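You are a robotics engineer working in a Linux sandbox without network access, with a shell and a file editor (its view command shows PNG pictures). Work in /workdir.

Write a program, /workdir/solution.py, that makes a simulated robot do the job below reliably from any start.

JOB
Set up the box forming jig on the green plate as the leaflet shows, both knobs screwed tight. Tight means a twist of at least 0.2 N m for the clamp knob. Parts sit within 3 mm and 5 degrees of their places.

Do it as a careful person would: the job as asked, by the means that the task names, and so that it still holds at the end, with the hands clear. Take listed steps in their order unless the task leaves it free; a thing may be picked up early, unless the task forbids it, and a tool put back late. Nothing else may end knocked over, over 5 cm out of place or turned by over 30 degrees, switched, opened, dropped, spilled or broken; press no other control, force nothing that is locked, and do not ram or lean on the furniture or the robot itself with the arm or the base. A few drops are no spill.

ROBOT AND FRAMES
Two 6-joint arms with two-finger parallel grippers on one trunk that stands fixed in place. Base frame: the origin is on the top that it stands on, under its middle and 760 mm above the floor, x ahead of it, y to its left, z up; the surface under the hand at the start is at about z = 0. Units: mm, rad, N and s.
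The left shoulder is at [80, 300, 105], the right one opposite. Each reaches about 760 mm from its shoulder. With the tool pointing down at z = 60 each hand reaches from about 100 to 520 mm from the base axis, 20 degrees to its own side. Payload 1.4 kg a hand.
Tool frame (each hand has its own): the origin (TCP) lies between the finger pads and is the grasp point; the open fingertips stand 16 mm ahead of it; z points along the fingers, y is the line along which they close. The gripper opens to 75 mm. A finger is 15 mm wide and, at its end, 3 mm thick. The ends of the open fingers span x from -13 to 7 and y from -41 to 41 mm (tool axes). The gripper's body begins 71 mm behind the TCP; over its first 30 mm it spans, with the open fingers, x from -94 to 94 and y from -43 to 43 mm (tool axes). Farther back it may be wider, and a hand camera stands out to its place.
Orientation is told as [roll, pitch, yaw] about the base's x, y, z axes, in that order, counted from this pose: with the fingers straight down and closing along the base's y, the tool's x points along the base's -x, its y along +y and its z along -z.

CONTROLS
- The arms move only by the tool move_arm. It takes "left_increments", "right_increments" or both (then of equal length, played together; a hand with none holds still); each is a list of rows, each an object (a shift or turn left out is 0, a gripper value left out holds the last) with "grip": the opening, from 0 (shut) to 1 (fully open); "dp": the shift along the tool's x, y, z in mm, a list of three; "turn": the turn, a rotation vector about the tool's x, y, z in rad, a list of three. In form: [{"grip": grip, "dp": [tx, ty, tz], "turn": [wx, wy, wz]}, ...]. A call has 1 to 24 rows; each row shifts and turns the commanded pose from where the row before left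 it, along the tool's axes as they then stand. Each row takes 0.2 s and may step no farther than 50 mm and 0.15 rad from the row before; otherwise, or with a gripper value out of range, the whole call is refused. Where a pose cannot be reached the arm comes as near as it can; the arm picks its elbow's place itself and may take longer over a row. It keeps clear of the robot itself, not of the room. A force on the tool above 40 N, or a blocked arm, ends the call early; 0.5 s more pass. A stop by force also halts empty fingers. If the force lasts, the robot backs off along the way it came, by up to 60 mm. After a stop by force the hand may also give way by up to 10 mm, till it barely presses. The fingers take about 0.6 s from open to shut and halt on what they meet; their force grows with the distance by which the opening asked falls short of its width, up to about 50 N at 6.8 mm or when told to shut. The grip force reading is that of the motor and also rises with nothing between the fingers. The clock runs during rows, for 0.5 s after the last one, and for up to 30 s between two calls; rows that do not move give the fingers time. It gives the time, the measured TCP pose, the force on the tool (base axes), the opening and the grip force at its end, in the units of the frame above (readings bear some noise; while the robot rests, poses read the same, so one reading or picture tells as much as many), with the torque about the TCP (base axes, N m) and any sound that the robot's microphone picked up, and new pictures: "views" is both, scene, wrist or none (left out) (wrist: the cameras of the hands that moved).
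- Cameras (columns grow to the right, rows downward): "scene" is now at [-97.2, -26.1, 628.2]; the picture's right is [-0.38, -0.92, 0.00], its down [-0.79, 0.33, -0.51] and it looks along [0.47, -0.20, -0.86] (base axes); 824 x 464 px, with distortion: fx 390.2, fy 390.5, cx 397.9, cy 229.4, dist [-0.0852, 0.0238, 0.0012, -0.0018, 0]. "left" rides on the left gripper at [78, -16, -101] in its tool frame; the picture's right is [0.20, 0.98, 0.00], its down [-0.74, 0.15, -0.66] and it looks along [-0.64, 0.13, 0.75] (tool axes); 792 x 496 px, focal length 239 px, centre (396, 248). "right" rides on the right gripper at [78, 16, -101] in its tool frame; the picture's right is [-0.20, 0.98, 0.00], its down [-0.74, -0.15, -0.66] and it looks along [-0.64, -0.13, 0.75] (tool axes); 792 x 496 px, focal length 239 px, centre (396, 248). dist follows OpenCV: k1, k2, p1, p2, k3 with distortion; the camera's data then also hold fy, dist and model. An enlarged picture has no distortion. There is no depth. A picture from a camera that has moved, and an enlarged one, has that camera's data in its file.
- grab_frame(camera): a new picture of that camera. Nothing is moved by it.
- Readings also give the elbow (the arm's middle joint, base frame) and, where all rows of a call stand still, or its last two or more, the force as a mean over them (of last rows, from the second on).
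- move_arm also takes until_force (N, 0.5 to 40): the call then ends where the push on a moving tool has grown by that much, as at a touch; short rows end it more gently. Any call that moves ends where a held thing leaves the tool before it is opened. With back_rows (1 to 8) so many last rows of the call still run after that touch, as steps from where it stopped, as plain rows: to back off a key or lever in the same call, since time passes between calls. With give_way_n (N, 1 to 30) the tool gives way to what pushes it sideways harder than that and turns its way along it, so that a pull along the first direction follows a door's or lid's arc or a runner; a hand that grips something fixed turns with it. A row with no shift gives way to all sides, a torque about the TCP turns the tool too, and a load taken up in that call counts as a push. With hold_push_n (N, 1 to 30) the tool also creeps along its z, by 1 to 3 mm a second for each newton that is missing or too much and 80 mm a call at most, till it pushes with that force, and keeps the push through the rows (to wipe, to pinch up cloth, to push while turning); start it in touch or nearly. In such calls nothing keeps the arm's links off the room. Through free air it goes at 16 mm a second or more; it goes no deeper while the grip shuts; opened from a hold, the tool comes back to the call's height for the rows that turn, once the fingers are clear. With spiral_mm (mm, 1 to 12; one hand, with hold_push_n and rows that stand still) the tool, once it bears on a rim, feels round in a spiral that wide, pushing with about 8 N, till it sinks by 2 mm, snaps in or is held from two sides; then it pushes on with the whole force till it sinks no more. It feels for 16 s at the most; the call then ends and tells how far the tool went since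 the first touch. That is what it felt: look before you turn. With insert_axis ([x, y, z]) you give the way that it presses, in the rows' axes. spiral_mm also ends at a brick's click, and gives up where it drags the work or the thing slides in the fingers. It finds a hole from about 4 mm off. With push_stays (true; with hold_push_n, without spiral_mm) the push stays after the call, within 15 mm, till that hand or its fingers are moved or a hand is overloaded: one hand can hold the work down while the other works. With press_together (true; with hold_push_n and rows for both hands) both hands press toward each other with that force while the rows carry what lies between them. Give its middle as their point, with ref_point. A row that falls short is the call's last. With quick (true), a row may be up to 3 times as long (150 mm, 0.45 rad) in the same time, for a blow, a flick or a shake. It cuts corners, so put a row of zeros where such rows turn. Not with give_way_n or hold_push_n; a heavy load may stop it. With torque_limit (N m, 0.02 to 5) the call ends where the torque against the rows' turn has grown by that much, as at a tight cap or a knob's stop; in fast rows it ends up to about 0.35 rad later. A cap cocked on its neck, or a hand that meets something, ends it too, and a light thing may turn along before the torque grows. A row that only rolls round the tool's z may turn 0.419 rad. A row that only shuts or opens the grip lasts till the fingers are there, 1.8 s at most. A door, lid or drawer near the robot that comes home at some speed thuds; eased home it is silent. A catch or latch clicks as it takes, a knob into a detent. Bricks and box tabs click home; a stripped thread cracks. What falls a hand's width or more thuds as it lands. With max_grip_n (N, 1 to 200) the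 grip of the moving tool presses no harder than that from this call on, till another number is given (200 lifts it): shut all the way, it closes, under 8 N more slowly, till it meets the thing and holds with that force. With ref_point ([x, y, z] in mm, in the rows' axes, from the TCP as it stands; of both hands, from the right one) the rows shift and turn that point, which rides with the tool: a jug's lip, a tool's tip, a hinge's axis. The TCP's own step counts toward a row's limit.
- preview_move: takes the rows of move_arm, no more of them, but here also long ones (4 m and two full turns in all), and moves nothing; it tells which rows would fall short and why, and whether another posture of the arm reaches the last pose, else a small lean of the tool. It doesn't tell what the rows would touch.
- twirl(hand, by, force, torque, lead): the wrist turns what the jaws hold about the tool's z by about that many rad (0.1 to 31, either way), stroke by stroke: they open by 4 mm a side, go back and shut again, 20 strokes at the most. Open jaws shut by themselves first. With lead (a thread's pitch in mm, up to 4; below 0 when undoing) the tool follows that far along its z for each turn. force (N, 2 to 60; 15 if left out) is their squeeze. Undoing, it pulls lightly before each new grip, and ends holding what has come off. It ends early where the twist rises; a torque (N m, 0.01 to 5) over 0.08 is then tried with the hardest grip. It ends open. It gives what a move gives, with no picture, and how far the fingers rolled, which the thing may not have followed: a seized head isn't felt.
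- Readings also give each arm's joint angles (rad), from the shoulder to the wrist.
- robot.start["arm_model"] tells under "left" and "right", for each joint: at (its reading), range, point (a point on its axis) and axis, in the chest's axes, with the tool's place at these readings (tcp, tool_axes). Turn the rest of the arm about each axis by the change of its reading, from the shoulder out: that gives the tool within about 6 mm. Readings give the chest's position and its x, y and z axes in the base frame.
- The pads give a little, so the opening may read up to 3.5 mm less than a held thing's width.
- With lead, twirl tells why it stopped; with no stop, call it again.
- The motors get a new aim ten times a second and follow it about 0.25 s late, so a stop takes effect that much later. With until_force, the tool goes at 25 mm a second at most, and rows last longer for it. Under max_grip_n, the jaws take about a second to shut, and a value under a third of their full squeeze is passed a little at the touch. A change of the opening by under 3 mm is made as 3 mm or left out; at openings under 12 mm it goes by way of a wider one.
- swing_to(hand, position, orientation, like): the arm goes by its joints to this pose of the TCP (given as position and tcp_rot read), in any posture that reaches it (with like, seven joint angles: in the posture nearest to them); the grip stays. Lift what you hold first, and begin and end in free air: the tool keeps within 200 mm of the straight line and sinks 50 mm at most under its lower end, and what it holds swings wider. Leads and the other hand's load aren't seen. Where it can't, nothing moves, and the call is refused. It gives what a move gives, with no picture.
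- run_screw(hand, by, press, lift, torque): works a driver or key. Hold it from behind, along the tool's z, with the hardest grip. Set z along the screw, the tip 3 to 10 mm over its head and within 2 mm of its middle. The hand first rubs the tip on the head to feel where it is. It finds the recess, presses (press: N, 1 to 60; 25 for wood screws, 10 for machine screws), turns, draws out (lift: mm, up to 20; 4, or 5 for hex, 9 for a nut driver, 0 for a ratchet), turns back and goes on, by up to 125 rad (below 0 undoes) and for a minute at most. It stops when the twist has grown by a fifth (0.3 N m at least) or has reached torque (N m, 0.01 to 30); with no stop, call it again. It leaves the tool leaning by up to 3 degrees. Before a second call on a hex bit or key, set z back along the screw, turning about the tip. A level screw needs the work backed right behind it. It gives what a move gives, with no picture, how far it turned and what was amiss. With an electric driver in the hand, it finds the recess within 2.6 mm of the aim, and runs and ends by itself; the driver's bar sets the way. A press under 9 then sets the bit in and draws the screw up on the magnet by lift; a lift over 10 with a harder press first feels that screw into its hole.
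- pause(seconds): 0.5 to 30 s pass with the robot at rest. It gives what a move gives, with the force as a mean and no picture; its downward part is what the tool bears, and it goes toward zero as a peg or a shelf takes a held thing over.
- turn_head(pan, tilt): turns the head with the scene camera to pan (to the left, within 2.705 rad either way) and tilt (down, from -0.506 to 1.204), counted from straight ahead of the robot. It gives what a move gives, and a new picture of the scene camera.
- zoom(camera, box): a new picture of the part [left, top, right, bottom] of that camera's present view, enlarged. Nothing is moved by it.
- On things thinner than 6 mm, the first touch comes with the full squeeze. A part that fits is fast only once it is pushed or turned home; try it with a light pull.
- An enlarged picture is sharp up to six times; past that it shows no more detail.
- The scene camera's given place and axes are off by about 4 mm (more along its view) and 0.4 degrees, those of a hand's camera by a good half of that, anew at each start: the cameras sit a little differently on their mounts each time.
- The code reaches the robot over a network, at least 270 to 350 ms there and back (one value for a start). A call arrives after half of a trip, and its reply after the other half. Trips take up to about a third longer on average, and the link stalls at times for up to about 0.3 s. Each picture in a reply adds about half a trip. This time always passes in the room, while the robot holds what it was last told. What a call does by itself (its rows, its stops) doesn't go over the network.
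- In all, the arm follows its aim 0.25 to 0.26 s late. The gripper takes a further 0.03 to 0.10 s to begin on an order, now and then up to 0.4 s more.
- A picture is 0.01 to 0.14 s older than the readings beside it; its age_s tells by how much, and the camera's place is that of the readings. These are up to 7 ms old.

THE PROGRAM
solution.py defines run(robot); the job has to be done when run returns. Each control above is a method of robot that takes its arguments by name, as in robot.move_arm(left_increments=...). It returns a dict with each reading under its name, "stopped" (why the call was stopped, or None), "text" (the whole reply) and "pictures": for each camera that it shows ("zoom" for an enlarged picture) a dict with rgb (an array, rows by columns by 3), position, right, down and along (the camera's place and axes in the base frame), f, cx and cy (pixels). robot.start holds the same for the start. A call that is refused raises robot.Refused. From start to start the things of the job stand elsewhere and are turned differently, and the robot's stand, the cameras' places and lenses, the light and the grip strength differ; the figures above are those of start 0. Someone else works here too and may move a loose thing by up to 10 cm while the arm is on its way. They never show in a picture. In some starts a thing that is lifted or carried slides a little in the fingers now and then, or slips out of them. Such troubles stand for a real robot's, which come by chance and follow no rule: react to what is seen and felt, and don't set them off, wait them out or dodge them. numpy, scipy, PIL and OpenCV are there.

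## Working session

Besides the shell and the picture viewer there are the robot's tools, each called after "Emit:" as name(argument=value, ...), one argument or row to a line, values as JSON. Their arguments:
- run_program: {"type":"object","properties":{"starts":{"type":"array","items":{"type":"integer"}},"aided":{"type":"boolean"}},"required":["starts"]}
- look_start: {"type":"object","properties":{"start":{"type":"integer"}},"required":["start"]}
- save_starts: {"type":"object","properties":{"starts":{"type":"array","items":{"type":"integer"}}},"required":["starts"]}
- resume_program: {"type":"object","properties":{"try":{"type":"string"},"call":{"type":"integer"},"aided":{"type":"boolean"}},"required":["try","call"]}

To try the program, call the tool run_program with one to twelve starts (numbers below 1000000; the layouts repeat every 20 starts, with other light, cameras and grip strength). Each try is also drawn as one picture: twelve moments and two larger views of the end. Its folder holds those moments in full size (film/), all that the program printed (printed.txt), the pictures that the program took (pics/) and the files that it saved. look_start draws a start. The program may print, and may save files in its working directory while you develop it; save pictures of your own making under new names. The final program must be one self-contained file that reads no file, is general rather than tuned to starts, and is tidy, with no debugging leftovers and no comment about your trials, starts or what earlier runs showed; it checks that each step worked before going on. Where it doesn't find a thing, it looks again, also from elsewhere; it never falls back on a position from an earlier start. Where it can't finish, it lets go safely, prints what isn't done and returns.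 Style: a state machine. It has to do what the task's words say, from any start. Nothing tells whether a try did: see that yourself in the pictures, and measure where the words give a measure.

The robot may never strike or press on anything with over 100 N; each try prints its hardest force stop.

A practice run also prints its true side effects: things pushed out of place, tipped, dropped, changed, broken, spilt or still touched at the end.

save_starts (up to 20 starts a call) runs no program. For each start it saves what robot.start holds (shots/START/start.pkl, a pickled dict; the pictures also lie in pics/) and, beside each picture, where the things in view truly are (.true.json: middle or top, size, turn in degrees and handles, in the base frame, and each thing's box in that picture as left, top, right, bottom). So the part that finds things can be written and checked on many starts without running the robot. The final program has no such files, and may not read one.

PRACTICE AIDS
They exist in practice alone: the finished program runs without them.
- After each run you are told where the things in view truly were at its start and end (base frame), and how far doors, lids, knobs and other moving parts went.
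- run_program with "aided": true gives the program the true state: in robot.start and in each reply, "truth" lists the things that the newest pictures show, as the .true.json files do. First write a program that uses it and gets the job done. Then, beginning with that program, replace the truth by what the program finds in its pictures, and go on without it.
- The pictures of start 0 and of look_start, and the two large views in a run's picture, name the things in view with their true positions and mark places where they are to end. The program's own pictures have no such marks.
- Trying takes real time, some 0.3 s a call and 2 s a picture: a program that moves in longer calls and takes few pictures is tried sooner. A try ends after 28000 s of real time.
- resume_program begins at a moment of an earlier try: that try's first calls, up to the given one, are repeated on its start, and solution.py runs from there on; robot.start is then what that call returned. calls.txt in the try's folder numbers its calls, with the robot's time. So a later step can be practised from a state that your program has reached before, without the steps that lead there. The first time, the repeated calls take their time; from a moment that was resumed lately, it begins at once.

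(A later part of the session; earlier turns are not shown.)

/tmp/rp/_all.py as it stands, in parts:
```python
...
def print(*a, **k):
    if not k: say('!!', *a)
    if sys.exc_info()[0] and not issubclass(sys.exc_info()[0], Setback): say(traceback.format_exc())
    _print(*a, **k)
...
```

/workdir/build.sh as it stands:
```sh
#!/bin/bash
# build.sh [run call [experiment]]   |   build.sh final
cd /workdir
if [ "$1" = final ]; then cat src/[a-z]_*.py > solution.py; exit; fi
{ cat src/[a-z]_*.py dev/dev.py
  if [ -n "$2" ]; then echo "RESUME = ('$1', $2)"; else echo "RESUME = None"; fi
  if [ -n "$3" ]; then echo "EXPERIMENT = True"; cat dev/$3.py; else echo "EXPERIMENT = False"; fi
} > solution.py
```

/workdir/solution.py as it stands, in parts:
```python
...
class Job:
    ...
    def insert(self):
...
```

```bash
cd /workdir; sed -n 1,95p src/c_fit.py; cat src/d_arm.py; sed -n 70,208p src/f_find.py
```

```text
# ---------------------------------------------------------------- pictures and model fitting

class Picture:
    """A picture without distortion. Pixel coordinates count from the middle of the first pixel."""

    def __init__(self, data):
        self.rgb = np.ascontiguousarray(data['rgb'])
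        self.f, self.centre = data['f'], np.array([data['cx'], data['cy']]) - 0.5
        self.size = np.array(self.rgb.shape[1::-1])
        if data.get('dist') is not None:
            lens = np.array([[self.f, 0, self.centre[0]], [0, data.get('fy', self.f), self.centre[1]], [0, 0, 1]])
            plain = lens.copy()
            plain[1, 1] = self.f
            self.rgb = cv2.undistort(self.rgb, lens, np.asarray(data['dist'], float), None, plain)
        self.told = pose(upright(np.transpose([data['right'], data['down'], data['along']])), data['position'])
        self.smooth = cv2.GaussianBlur(self.rgb.astype(np.float32), (0, 0), 0.7)
        self.distances, self.hues = {}, None

    def project(self, local):
        return self.centre + self.f * local[..., :2] / np.maximum(local[..., 2:], 1.0)

    def rays(self, pixels):
        plane = (np.asarray(pixels, float) - self.centre) / self.f
        return np.concatenate([plane, np.ones(plane.shape[:-1] + (1,))], -1)

    def contains(self, pixels, margin=0):
        return np.all((pixels >= margin) & (pixels <= self.size - 1 - margin), -1)

    def sample(self, pixels, image=None):
        image = self.smooth if image is None else image
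        rows = pixels.reshape(len(pixels), -1, 2).astype(np.float32)
        values = cv2.remap(image, rows, None, cv2.INTER_LINEAR, borderMode=cv2.BORDER_REPLICATE)
        return values.reshape(pixels.shape[:-1] + image.shape[2:])

    def colours(self):
        """For each of COLOURS, how well each pixel of the picture at half its size matches it."""
        if self.hues is None:
            hue, saturation, value = cv2.split(cv2.cvtColor(self.smooth[::2, ::2] + 20, cv2.COLOR_RGB2HSV))
            values = (np.where(hue > 340, hue - 360, hue), saturation, np.log(value - 17))

            def match(ranges):
                return np.prod([np.clip(1 + np.minimum(value - low, high - value) / soft, 0, 1)
                                for value, (low, high), soft in zip(values, ranges, (7, 0.12, 0.3))], 0)

            self.hues = np.array([np.max([match(ranges) for ranges in colour], 0) for colour in COLOURS.values()])
        return self.hues

    def edge_distances(self, shrink):
        """Quarter pixels to the nearest edge of each of eight directions, in the picture shrunk by this factor."""
        if shrink not in self.distances:
            image = self.smooth
            if shrink > 1:
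                image = cv2.GaussianBlur(image, (0, 0), 0.6 * shrink)[::shrink, ::shrink]
            level = cv2.GaussianBlur(image.mean(2), (0, 0), 3) + 25
            xx = xy = yy = 0
            for channel in cv2.split(image):
                gx, gy = (cv2.Sobel(channel, cv2.CV_32F, 1 - i, i) / level for i in (0, 1))
                xx, xy, yy = xx + gx * gx, xy + gx * gy, yy + gy * gy
            angle, power = 0.5 * np.arctan2(2 * xy, xx - yy), np.sqrt(xx + yy) * 1000
            steps = [np.clip(power * trig(angle), -3e4, 3e4).astype(np.int16) for trig in (np.cos, np.sin)]
            rows, columns = np.nonzero(cv2.Canny(*steps, 260, 480, L2gradient=True))
            maps = self.distances[shrink] = np.ones((8,) + angle.shape, np.uint8)
            for i, blank in enumerate(maps):
                blank[rows, columns] = np.abs(wrap(angle[rows, columns] - i * math.pi / 8, math.pi)) > 0.33
                maps[i] = np.minimum(4 * cv2.distanceTransform(blank, cv2.DIST_L2, 3), 255).round()
        return self.distances[shrink]


def mosaic(overview, closeups):
    """One large picture from a camera's whole view and enlarged parts of it."""
    whole = Picture(overview)
    scale = closeups[0]['f'] / whole.f
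    size = tuple(int(pixels * scale) for pixels in whole.size)
    centre, canvas = whole.centre * scale, np.zeros(size[::-1] + (3,), np.uint8)
    for part in [whole] + [Picture(closeup) for closeup in closeups]:
        ratio = closeups[0]['f'] / part.f
        mapping = np.column_stack([np.eye(2) * ratio, centre - part.centre * ratio])
        cv2.warpAffine(part.rgb, mapping, size, canvas, cv2.INTER_LINEAR, cv2.BORDER_TRANSPARENT)
    return Picture({**closeups[0], 'rgb': canvas, 'cx': centre[0] + 0.5, 'cy': centre[1] + 0.5})


class Body:
    """A shape at a pose. A camera is a body without a shape."""

    def __init__(self, shape, frame):
        self.shape, self.pose = shape, frame


def hidden(eye, points, bodies):
    """Which of the points lie behind one of the bodies, seen from the eye."""
    result = np.zeros(len(points), bool)
    ends = points + unit(eye - points) * 1.2
    for body in bodies:
        back = inverse(body.pose)
        start = carry(back, eye)
# ---------------------------------------------------------------- arms

def spins(axis, angles):
    """Poses turned about the x, y or z axis (0, 1 or 2) by each of the angles."""
    result = np.tile(np.eye(4), np.shape(angles) + (1, 1))
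    i, j = (axis + 1) % 3, (axis + 2) % 3
    result[..., i, i] = result[..., j, j] = np.cos(angles)
    result[..., j, i], result[..., i, j] = np.sin(angles), -np.sin(angles)
    return result


class Chain:
    """Kinematics of one arm, for many poses at once. The arm's plane is written as radius + i height."""
    BULK_RADII = (72, 109, 115)

    def __init__(self, start, hand):
        model, used = start['arm_model'][hand], [0, 1, 3, 4, 5, 6]
        chest = pose(np.array(start['chest axes']).T, start['chest position'])
        points = carry(chest, np.array(model['point'])[used])
        axes = unit(np.array(model['axis'])[used] @ chest[:3, :3].T)
        signs = np.where([1, 0, 0, 0, 1, 1], -np.sign(axes[0, 2]), 1)
        axes *= signs[:, None]
        tool = chest @ pose(upright(np.array(model['tool_axes']).T), model['tcp'])
        centre = points[5] + axes[5] * ((points[4] - points[5]) @ axes[5])
        wrist = pose(upright(np.column_stack([axes[4], np.cross(axes[5], axes[4]), axes[5]])), centre)
        self.foot, self.hand = points[0] * [1, 1, 0], inverse(wrist) @ tool
        self.bulk = np.array([[77, -15 * np.sign(self.foot[1]), -118, 1], [-31, 0, -75, 1], [-44, 0, -150, 1]]).T
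        radial = unit((centre - self.foot) * [1, 1, 0])
        self.shoulder, elbow, end, centre = (complex((p - self.foot) @ radial, p[2]) for p in (*points[1:4], centre))
        self.upper, self.fore = abs(elbow - self.shoulder), abs(end - elbow)
        self.stub = (centre - end) * np.exp(1j * math.atan2(-axes[4, 2], axes[4] @ radial))
        limits = (np.array(model['range'])[used].T - np.array(model['at'])[used]) * signs + self.angles(tool)
        self.low, self.high = np.sort(limits, 0)

    def angles(self, frames):
        """Joint angles, counted from the stretched arm; not a number where a pose is too far away."""
        wrist = frames @ inverse(self.hand)
        x, y, z = np.moveaxis(wrist[..., :3, 3] - self.foot, -1, 0)
        bearing = np.arctan2(y, x)
        turn = spins(2, -bearing) @ wrist
        pitch = np.arctan2(turn[..., 0, 2], turn[..., 2, 2])
        reach = np.hypot(x, y) + 1j * z - self.stub * np.exp(-1j * pitch) - self.shoulder
        cosine = (self.upper ** 2 + abs(reach) ** 2 - self.fore ** 2) / (2 * self.upper * abs(reach))
        upper = np.angle(reach) + np.arccos(np.clip(cosine, -1, 1))
        fore = np.angle(reach - self.upper * np.exp(1j * upper))
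        result = np.stack([-bearing, -upper, upper - fore, pitch + fore, -np.arcsin(np.clip(turn[..., 1, 2], -1, 1)),
                           np.arctan2(turn[..., 1, 0], turn[..., 1, 1])], -1)
        return np.where(np.abs(cosine)[..., None] < 1, result, np.nan)

    def frames(self, angles):
        upper, fore, pitch = np.moveaxis(np.cumsum(angles[..., 1:4], -1), -1, 0)
        centre = self.shoulder + self.upper * np.exp(-1j * upper) + self.fore * np.exp(-1j * fore) \
            + self.stub * np.exp(-1j * pitch)
        wrist = spins(1, pitch) @ spins(0, angles[..., 4]) @ spins(2, angles[..., 5])
        wrist[..., 0, 3], wrist[..., 2, 3] = centre.real, centre.imag
        return pose(None, self.foot) @ spins(2, -angles[..., 0]) @ wrist @ self.hand

    def slack(self, angles):
        """How far the joints are from their limits, the elbow from being straight, and the hand from the upper arm."""
        room = np.minimum(angles - self.low, self.high - angles).min(-1)
        x, y, z = np.moveaxis((self.frames(angles * [0, 1, 1, 1, 1, 1]) @ self.bulk)[..., :3, :], -2, 0)
        along = (x - self.foot[0] + 1j * z - self.shoulder) * np.exp(1j * angles[..., 1:2])
        apart = np.hypot(abs(along - np.clip(along.real, 0, self.upper)), y - self.foot[1]) - self.BULK_RADII
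        return np.nan_to_num(np.min([room, angles[..., 2] - 0.3, apart.min(-1) / 110], 0), nan=-1.0)


class Calibration:
    """Where a hand truly is: a Kalman filter on the errors of the arm's foot, its joints and its camera's mount."""
    NOISE = spread(0.6, 0.4, 0.12, 0.15)

    def __init__(self, chain, mount):
        self.chain, self.mount = chain, mount
        self.errors = np.zeros(18)
        self.doubt = np.diag(np.array([15, 15, 8, DEG, 1.3 * DEG, DEG] + [1.5 * DEG] * 3 + [2.5 * DEG] * 3
                                      + [1.5, 1.5, 2.0] + [0.3 * DEG] * 3) ** 2)

    def foot(self, errors):
        foot = pose(None, self.chain.foot)
        return nudged(foot, errors[:6]) @ inverse(foot)

    def hand(self, angles, errors=None):
        errors = self.errors if errors is None else errors
        return self.foot(errors) @ self.chain.frames(angles + errors[6:12])

    def camera(self, angles, errors=None):
        errors = self.errors if errors is None else errors
        return self.hand(angles, errors) @ nudged(self.mount, errors[12:])

    def lens(self):
        return nudged(self.mount, self.errors[12:])

    def angles(self, frames):
        """The motor angles that truly bring the hand to these poses."""
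        return self.chain.angles(inverse(self.foot(self.errors)) @ frames) - self.errors[6:12]

    def rates(self, model, angles):
        here = model(angles)
        return np.column_stack([difference(model(angles, self.errors + step), here) / 1e-4
                                for step in np.eye(18) * 1e-4])

    def camera_doubt(self, angles):
        rates = self.rates(self.camera, angles)
        return rates @ self.doubt @ rates.T + 4 * self.NOISE

    def learn(self, model, angles, seen, noise):
        """Takes in that the hand or the camera (model) was seen at this pose."""
        before = self.errors
        for _ in range(3):
            rates = self.rates(model, angles)
            gain = self.doubt @ rates.T @ np.linalg.inv(rates @ self.doubt @ rates.T + noise + self.NOISE)
            self.errors = before + gain @ (difference(seen, model(angles)) + rates @ (self.errors - before))
        self.doubt = self.doubt - gain @ rates @ self.doubt
        self.doubt = (self.doubt + self.doubt.T) / 2


def read_pose(reply, hand):
    return pose(Rotation.from_euler('xyz', reply[hand + '_tcp_rot']).as_matrix() @ DOWN, reply[hand + '_position'])
                hull = cv2.convexHull(np.round(pixels / 2).astype(np.int32))
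                for layer in range(len(COLOURS)) if covers else np.unique(own).astype(int):
                    cv2.fillConvexPoly(self.colours[layer], hull, 0)

    def cells(self, local):
        cells = (self.picture.project(local) / 2 + 0.5).astype(int)
        _, rows, columns = self.colours.shape
        return np.clip(cells[..., 1], 0, rows - 1), np.clip(cells[..., 0], 0, columns - 1)

    def tint(self, shape, frames):
        """How well the spots of colour that face the camera match the picture, for each pose."""
        local = inverse(self.camera.pose) @ frames
        turn = np.swapaxes(local[:, :3, :3], 1, 2)
        points = shape.spots[:, :3] @ turn + local[:, None, :3, 3]
        facing = np.clip(-((shape.spots[:, 3:6] @ turn) * unit(points)).sum(2), 0, 0.5)
        facing *= 0.3 + np.maximum(frames[:, 2, :3] @ shape.spots[:, 3:6].T, 0)
        match = self.colours[(shape.spots[:, 6].astype(int),) + self.cells(points)]
        return (match * facing).sum(1) / (facing.sum(1) + 1e-6)

    def halo(self, shape, frames):
        """How much of the shape's main colour lies just outside it, for each pose."""
        local = inverse(self.camera.pose) @ frames
        points = shape.outermost @ np.swapaxes(local[:, :3, :3], 1, 2) + local[:, None, :3, 3]
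        ways = circle(1, 0, 14)
        outermost = (self.picture.project(points) @ ways[:, :2].T).argmax(1)
        around = np.take_along_axis(points, outermost[..., None], 1) + 6 * ways
        return self.colours[(shape.colour(),) + self.cells(around)].mean(1)

    def looks(self, shape, frames):
        batches = np.array_split(frames, len(frames) // 300 + 1)
        return np.concatenate([self.tint(shape, batch) * (1 - 0.7 * self.halo(shape, batch)) for batch in batches])

    def outline(self, shape, frames, blur):
        """How well the lines that face the camera lie on edges, for each pose."""
        if not len(shape.lines):
            return np.ones(len(frames))
        lines = shape.lines[::len(shape.lines) // 110 + 1]
        local = inverse(self.camera.pose) @ frames
        turn = np.swapaxes(local[:, :3, :3], 1, 2)
        points = lines[:, :3] @ turn + local[:, None, :3, 3]
        facing = np.minimum(*(((lines[:, i:i + 3] @ turn) * points).sum(2) for i in (8, 11))) < 0
        way = self.picture.project(points + lines[:, 3:6] @ turn) - self.picture.project(points)
        bins = np.round(np.arctan2(way[..., 0], -way[..., 1]) / (math.pi / 8)).astype(int) % 8
        apart = self.picture.edge_distances(2)[(bins,) + self.cells(points)] / 2 * points[..., 2] / self.picture.f
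        weight = facing * lines[:, 7]
        return (weight / (1 + (apart / blur) ** 2)).sum(1) / (weight.sum(1) + 1e-6)

    def guesses(self, shape, rest, ground, lean, count=20000):
        """Random poses that put a spot of the shape on a pixel of its colour."""
        colour = shape.colour()
        spots = carry(rest, shape.spots[shape.spots[:, 6] == colour, :3]) + UP * ground
        rows, columns = np.nonzero(self.colours[colour] > 0.5)
        rays = self.picture.rays(np.column_stack([columns, rows]) * 2) @ self.camera.pose[:3, :3].T
        eye = self.camera.pose[:3, 3]
        places = eye[:2] + rays[:, :2] * (spots[:, 2].mean() - eye[2]) / np.minimum(rays[:, 2:], -1e-3)
        rays = rays[np.all((places > BENCH[0]) & (places < BENCH[1]), 1)]
        if not len(rays):
            return np.zeros((0, 4, 4))
        rays, spots = (table[self.random.integers(len(table), size=count)] for table in (rays, spots))
        yaws, leans = self.random.uniform(-math.pi, math.pi, count), self.random.normal(0, lean, (2, count))
        frames = spins(0, leans[0]) @ spins(1, leans[1]) @ spins(2, yaws)
        frames[:, :3, 3] = eye + rays * (spots[:, 2:] - eye[2]) / rays[:, 2:] \
            - np.einsum('nij,nj->ni', frames[:, :3, :3], spots - UP * ground)
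        return frames @ rest

    def candidates(self, shape, rest, ground, lean, rocks, keep):
        """The best few poses near this way of lying. A thing that rocks may hang over an edge."""
        frames = self.guesses(shape, rest, ground, lean * rocks)
        frames = frames[np.argsort(-self.looks(shape, frames))[:5000]]
        size, middle = np.ptp(shape.corners, axis=0).max() / 2, np.append(shape.corners.mean(0), 1)

        def merit(poses, blur):
            leaning = 1 - poses[:, 2, :3] @ rest[2, :3]
            outlines = [self.outline(shape, batch, blur) for batch in np.array_split(poses, len(poses) // 300 + 1)]
            return self.looks(shape, poses) * np.concatenate(outlines) * (1 - 0.8 * leaning)

        def leaders(poses, merits, count):
            chosen = []
            while len(chosen) < count and merits.max(initial=0) > 0.05:
                chosen.append(merits.argmax())
                near = np.linalg.norm((poses - poses[chosen[-1]]) @ middle, axis=1) < 0.4 * size
                alike = (poses[:, :3, :3] * poses[chosen[-1], :3, :3]).sum((1, 2)) > 2.5
                merits = np.where(near & alike, 0, merits)
            return poses[chosen]

        step = 2 + size / 10
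        best = leaders(frames, merit(frames, step), 50)
        if not len(best):
            return best
        for _ in range(9):
            turn = min(step / size, 0.3)
            jitter = self.random.standard_normal((len(best), 30, 5)) * [step, step, turn * rocks, turn * rocks, turn]
            jitter *= np.linspace(0, 1.2, 30)[:, None]
            moves = spins(0, jitter[..., 2]) @ spins(1, jitter[..., 3]) @ spins(2, jitter[..., 4])
            centres = (best @ middle)[:, None, :3]
            turned = (moves[..., :3, :3] @ centres[..., None])[..., 0]
            moves[..., :3, 3] = centres - turned + jitter[..., :3] * [1, 1, 0]
            frames, step = moves @ best[:, None], max(0.75 * step, 1.0)
            merits = merit(frames.reshape(-1, 4, 4), step + 1).reshape(len(best), -1)
            best = frames[np.arange(len(best)), merits.argmax(1)]
        return leaders(best, merits.max(1), keep)

    def afloat(self, shape, frame, ground):
        """The pose moved along the line of sight until the shape no longer lies in what is under it."""
        way = unit(self.camera.pose[:3, 3] - frame[:3, 3])
        frames = np.array([pose(None, way * distance) @ frame for distance in range(0, 70, 3)])
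        return frames[np.argmax(ground.gap(frames, shape.points(), 0) > -6)]

    def quality(self, kind, body, fit):
        """How sure a fit is. A small part's outline allows more than one tilt, so a level one counts for more."""
        odd = min(nearest_rest(kind, body.pose)[1] / (20 * DEG), 1) if kind in SMALL else 0
        seen, looks = fit.support(body)[1], self.looks(body.shape, body.pose[None])[0]
        return fit.closure(body) * seen / (seen + 6) * math.sqrt(looks) * (1 - 0.2 * odd)

    def find(self, kind, count, shape=None, ground=None, ghosts=()):
        """The poses of up to count things of this kind, the surest first.

        Loose things come with their ground. Ghosts are places where a part was thought to be, but was not.
        """
        shape, loose, fits, chosen = shape or SHAPES[kind], ground is not None, [], []
        attempts = [(rest, lean * DEG) for leans in ((0, 11), (16,)) for rest in RESTS[kind] for lean in leans]
        for number, (rest, lean) in enumerate(attempts, 1):
            rocks = loose and (lean > 0 or kind not in SMALL)
            deviations = self.DOUBTS.get(kind, (3, 4, 5, 8) if rocks else (3, 1 if kind == 'stick' else 4, 0.3, 8))
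            for frame in self.candidates(shape, rest, 6 * loose, lean, rocks, 3 * (count - len(chosen)) + 2):
                body = Body(shape, self.afloat(shape, frame, ground) if loose else frame)
                doubt = doubt_of(kind, frame, *deviations)
                fit = Fit([(self.picture, self.camera)], [body], {body: doubt}, self.known).solve(2 if loose else 5)
                fits.append((body, fit))
            while fits and len(chosen) < count:
                haunted = np.array([sum(length(body.pose[:3, 3] - ghost) < 20 for ghost in ghosts) for body, _ in fits])
                qualities = [self.quality(kind, body, fit) for body, fit in fits] - 0.08 * haunted
                if max(qualities) < (self.SURE if number < len(attempts) else self.LIKELY[kind]):
                    break
                chosen.append(fits.pop(int(np.argmax(qualities)))[0])
                self.explain(chosen[-1])
            if len(chosen) == count:
                break
        return [body.pose for body in chosen]
```

```bash
cd /workdir; cat src/g_plan.py; awk 'length>120{print FILENAME": "FNR}' solution.py; python3 -m pyflakes solution.py 2>&1 | head; python3 - <<'E'
import ast,re,collections
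s=open('/workdir/solution.py').read(); t=ast.parse(s)
names=collections.Counter(re.findall(r'[A-Za-z_]\w*',s))
for n in ast.walk(t):
    if isinstance(n,(ast.FunctionDef,ast.ClassDef)) and names[n.name]<2 and not n.name.startswith('__'): print('unused def',n.name)
    if isinstance(n,ast.Name) and isinstance(n.ctx,ast.Store) and names[n.id]<2: print('unused var',n.id,n.lineno)
    if isinstance(n,ast.Attribute) and isinstance(n.ctx,ast.Store) and names[n.attr]<2: print('unused attr',n.attr,n.lineno)
    if isinstance(n,ast.alias) and names[(n.asname or n.name)]<2: print('unused import',n.name)
print([m.start() for m in re.finditer(r'\n{4,}',s)], [s[:m.start()].count('\n') for m in re.finditer(r'[^\n]\n{1,2}# -----',s)])
E
```

```text
# ---------------------------------------------------------------- choosing grasps

X, Y = np.eye(3)[:2]
# Middle between the jaws, line along which they close, width, how far that middle lies ahead of the TCP, cost.
PINCHES = {'block': [((0, 13, 15), X, 44, 10, 0), ((13, 0, 15), Y, 44, 10, 0), ((-10, 13, 15), Y, 18, 10, 1),
                     ((13, -10, 15), X, 18, 10, 1), ((-8, 13, 15), UP, 30, 10, 1), ((13, -8, 15), UP, 30, 10, 1),
                     ((13, 13, 15), UP, 30, 10, 1)],
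           'fence': [((0, 0, 12), Y, 30, 9, 0), ((25, 0, 12), Y, 30, 9, 2), ((0, 0, 12), UP, 24, 9, 0),
                     ((25, 0, 12), UP, 24, 9, 2)],
           'knob': [((0, 0, 14), Y, 26, 6.5, 0), ((0, 0, 10), Y, 26, 6.5, 1), ((0, 0, 10), UP, 20, 11, 2)],
           'former': [((0, 0, 35), Y, 20, 6, 0)],
           'stick': [((0, 0, 86), Y, 21, 9, 0), ((0, 0, 58), Y, 16, 9, 1)]}
# In how many turns about its upright axis a part looks and works the same.
SYMMETRY = {'block': 1, 'fence': 2, 'knob': 24, 'former': 2, 'stick': 24}
PLAY, LIFT = 11.0, 40.0


def lift_for(shape, frame, tools):
    """How far the hand has to rise from a grasp to be clear of the part."""
    return np.maximum(LIFT, carry(frame, shape.corners)[:, 2].max() + 24 - tools[..., 2, 3])


def shortfall(value, wish, least):
    """Nothing above the wish, growing to one at the least value, and infinite below that."""
    return np.where(value < least, np.inf, np.maximum(wish - value, 0) / (wish - least))


class Grasps:
    """All the ways to take one kind of part: poses of the tool in the part's frame, with widths and costs."""

    def __init__(self, kind):
        self.shape, rows = SHAPES[kind], {}
        self.turns = spins(2, np.arange(SYMMETRY[kind]) * 2 * math.pi / SYMMETRY[kind])
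        for pinch, (point, axis, width, depth, cost) in enumerate(PINCHES[kind]):
            first, hand = X if axis is UP else UP, hand_points(width + 6)
            for pitch, side, shallower in itertools.product(range(0, 360, 15), (-1, 1), (0, 4)):
                along = rotation(axis * pitch * DEG) @ first
                frame = pose(np.column_stack([np.cross(side * axis, along), side * axis, along]),
                             point - along * (depth + shallower))
                points = carry(frame, hand)
                if all((points @ planes[:, :3].T + planes[:, 3]).max(1).min() > 2 for planes, *_ in self.shape.solids):
                    rows[pitch, pinch, side, shallower] = frame, width, cost / 2 + shallower / 4
        self.frames, self.widths, self.base = (np.array(column) for column in zip(*rows.values()))
        index = {key: i for i, key in enumerate(rows)}
        self.neighbours = np.array([[index.get(((key[0] + step) % 360, *key[1:]), i) for step in (0, -15, 15)]
                                    for key, i in index.items()])

    def costs(self, arm, frame, terrain, twist=0.0):
        """For each turn of the part at this pose and each grasp, the cost to this arm; infinite if it is impossible.

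        With a twist, the hand has to point down and be able to turn that far clockwise.
        """
        tools = (frame @ self.turns)[:, None] @ self.frames
        steep = np.arccos(np.clip(-tools[..., 2, 2], -1, 1))
        costs, fair = np.full(steep.shape, np.inf), steep < (5 if twist else 65) * DEG
        lifted, twisted = tools[fair], tools[fair] @ flat(0, 0, 0, twist)
        lifted[:, 2, 3] += lift_for(self.shape, frame, lifted)
        slack = np.zeros(steep.shape)
        slack[fair] = np.min([arm.slack(each) for each in (tools[fair], lifted, twisted)], 0)
        for width in np.unique(self.widths):
            chosen, points = (slack > 0.04) & (self.widths == width), hand_points(width + PLAY)
            fingers, body = points[points[:, 2] > -40], points[points[:, 2] <= -40]
            tight = np.minimum(terrain.gap(tools[chosen], fingers, 2), terrain.gap(tools[chosen], body, 6) - 4)
            roomy = np.minimum(terrain.gap(tools[chosen], fingers, 6), terrain.gap(tools[chosen], body, 15) / 6)
            costs[chosen] = 2.5 * shortfall(slack[chosen], 0.25, 0.04) + 5 * shortfall(slack[chosen], 0.11, 0.04) \
                + 0.7 * np.clip(3.5 - roomy, 0, 3.5) + 8 * shortfall(tight, 1.5, -4.5)
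        for tool in arm.shunned:
            near = np.linalg.norm(tools[..., :3, 3] - tool[:3, 3], axis=-1) < 12
            costs += 3 * (near & ((tools * tool)[..., :3, :3].sum((2, 3)) > 2.95))
        return costs + self.base + (steep / (30 * DEG)) ** 2


GRASPS = {kind: Grasps(kind) for kind in PINCHES}


class Transfer:
    """One carrying of a part: by which arm, in which grasp, to which pose, and to which slot of the jig if to any.

    The hand lets go at the target; a part that is let go aslant tips over to the outcome.
    """

    def __init__(self, cost, part, arm, grasp, width, target, outcome, slot):
        self.cost, self.part, self.arm, self.grasp, self.width = cost, part, arm, grasp, width
        self.target, self.outcome, self.slot, self.source = target, outcome, slot, part.pose
        self.tries, self.aside = 0, np.zeros(3)

    @property
    def entry(self):
        """The height above the target at which the part is lined up; a stick may have to clear its cup."""
        return self.slot.entry if self.slot else 22 if self.part.kind == 'stick' else 10

    def hover(self, frame):
        tool = frame @ self.grasp
        return raised(tool, lift_for(self.part.shape, frame, tool))


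def first_transfer(part, places, arms, source, terrain):
    """The first carrying on the cheapest way to a slot. A place is a pose with its slot, or with None for a stage."""
    grasps, regrip = GRASPS[part.kind], 8.0
    putting = np.array([[grasps.costs(arm, frame, terrain, slot.twist if slot else 0) for arm in arms]
                        for frame, slot in places])
    taking = np.array([grasps.costs(arm, part.pose, source) for arm in arms])
    for arm, costs in zip(arms, taking):
        alike = ((part.pose @ grasps.turns)[:, None] @ grasps.frames * arm.pose)[..., :3, :3].sum((2, 3))
        costs += 0.6 + 2 * part.trusted if arm.parked else 0.15 * np.arccos(np.clip((alike - 1) / 2, -1, 1))
    table = putting.min(2)
    squat = [not slot and np.ptp(carry(frame, grasps.shape.corners)[:, 2]) < 45 for frame, slot in places]
    aslant = np.where(np.reshape(squat, (-1, 1, 1, 1)), [0, 3, 3], [0, np.inf, np.inf])
    tipping = table[:, :, grasps.neighbours] + aslant
    letting = tipping.min(3)
    rest = np.array([0.0 if slot else np.inf for _, slot in places])
    for _ in range(4):
        rest = np.minimum(rest, regrip + (table + (letting + rest[:, None, None]).min(0)).min((1, 2)))
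    totals = taking.min(1) + letting + rest[:, None, None]
    place, hand, i = np.unravel_index(totals.argmin(), totals.shape)
    j = grasps.neighbours[i, tipping[place, hand, i].argmin()]
    taken, put = grasps.turns[taking[hand, :, i].argmin()], grasps.turns[putting[place, hand, :, j].argmin()]
    frame, slot = places[place]
    grasp, outcome = taken @ grasps.frames[i], frame @ put @ inverse(taken)
    target = frame @ put @ grasps.frames[j] @ inverse(grasp)
    lowest = [carry(each, grasps.shape.corners)[:, 2].min() for each in (outcome, target)]
    target = raised(target, lowest[0] - lowest[1])
    return Transfer(totals[place, hand, i], part, arms[hand], grasp, grasps.widths[i], target, outcome, slot)


def widest_stroke(arms, centre, terrain):
    """The arm, the first yaw and the span of the best clockwise stroke of a hand that points down at this point."""
    yaws, options = np.arange(72) * 5 * DEG, []
    tools = pose(None, centre) @ spins(2, yaws) @ pose(DOWN)
    for arm in arms:
        slack = np.minimum(arm.slack(tools), arm.slack(pose(None, UP * 25) @ tools))
        slack[terrain.gap(tools, hand_points(42), 2) < 0.5] = -1
        for steps in (32, 24, 16):
            least = np.min([np.roll(slack, i) for i in range(steps + 1)], 0)
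            if least.max() > 0.05:
                merit = steps + 5 * min(least.max(), 0.4) - 2 * arm.parked
                options.append((merit, arm, yaws[least.argmax()], steps * 5 * DEG))
    if not options:
        raise Setback('no hand can turn the knob')
    return max(options, key=lambda option: option[0])[1:]
python3.13: No module named pyflakes
[] [412, 864]
```

```bash
cd /workdir; python3 - <<'E'
import glob
fs=sorted(glob.glob('src/[a-z]_*.py'))
for i,f in enumerate(fs):
    s=open(f).read().strip('\n')+'\n'
    open(f,'w').write(('\n\n' if i else '')+s)
E
./build.sh final; python3 - <<'E'
import re
s=open('/workdir/solution.py').read()
print([m.start() for m in re.finditer(r'\n{4,}',s)], [s[:m.start()].count('\n') for m in re.finditer(r'[^\n]\n{1,2}# -----',s)], len(s.splitlines()))
E
cd /tmp && python3 -c "
import sys; sys.path.insert(0,'/workdir'); import solution; print('ok')"; rm -rf /workdir/__pycache__; grep -n 'open(\|pickle\|imwrite\|truth' /workdir/solution.py; rm -rf /workdir/src_v027; cp -r /workdir/src /workdir/src_v027; df -h /workdir | tail -1
```

```text
[] [] 2107
ok
/dev/vda        252G  9.3G   72G  12% /
```

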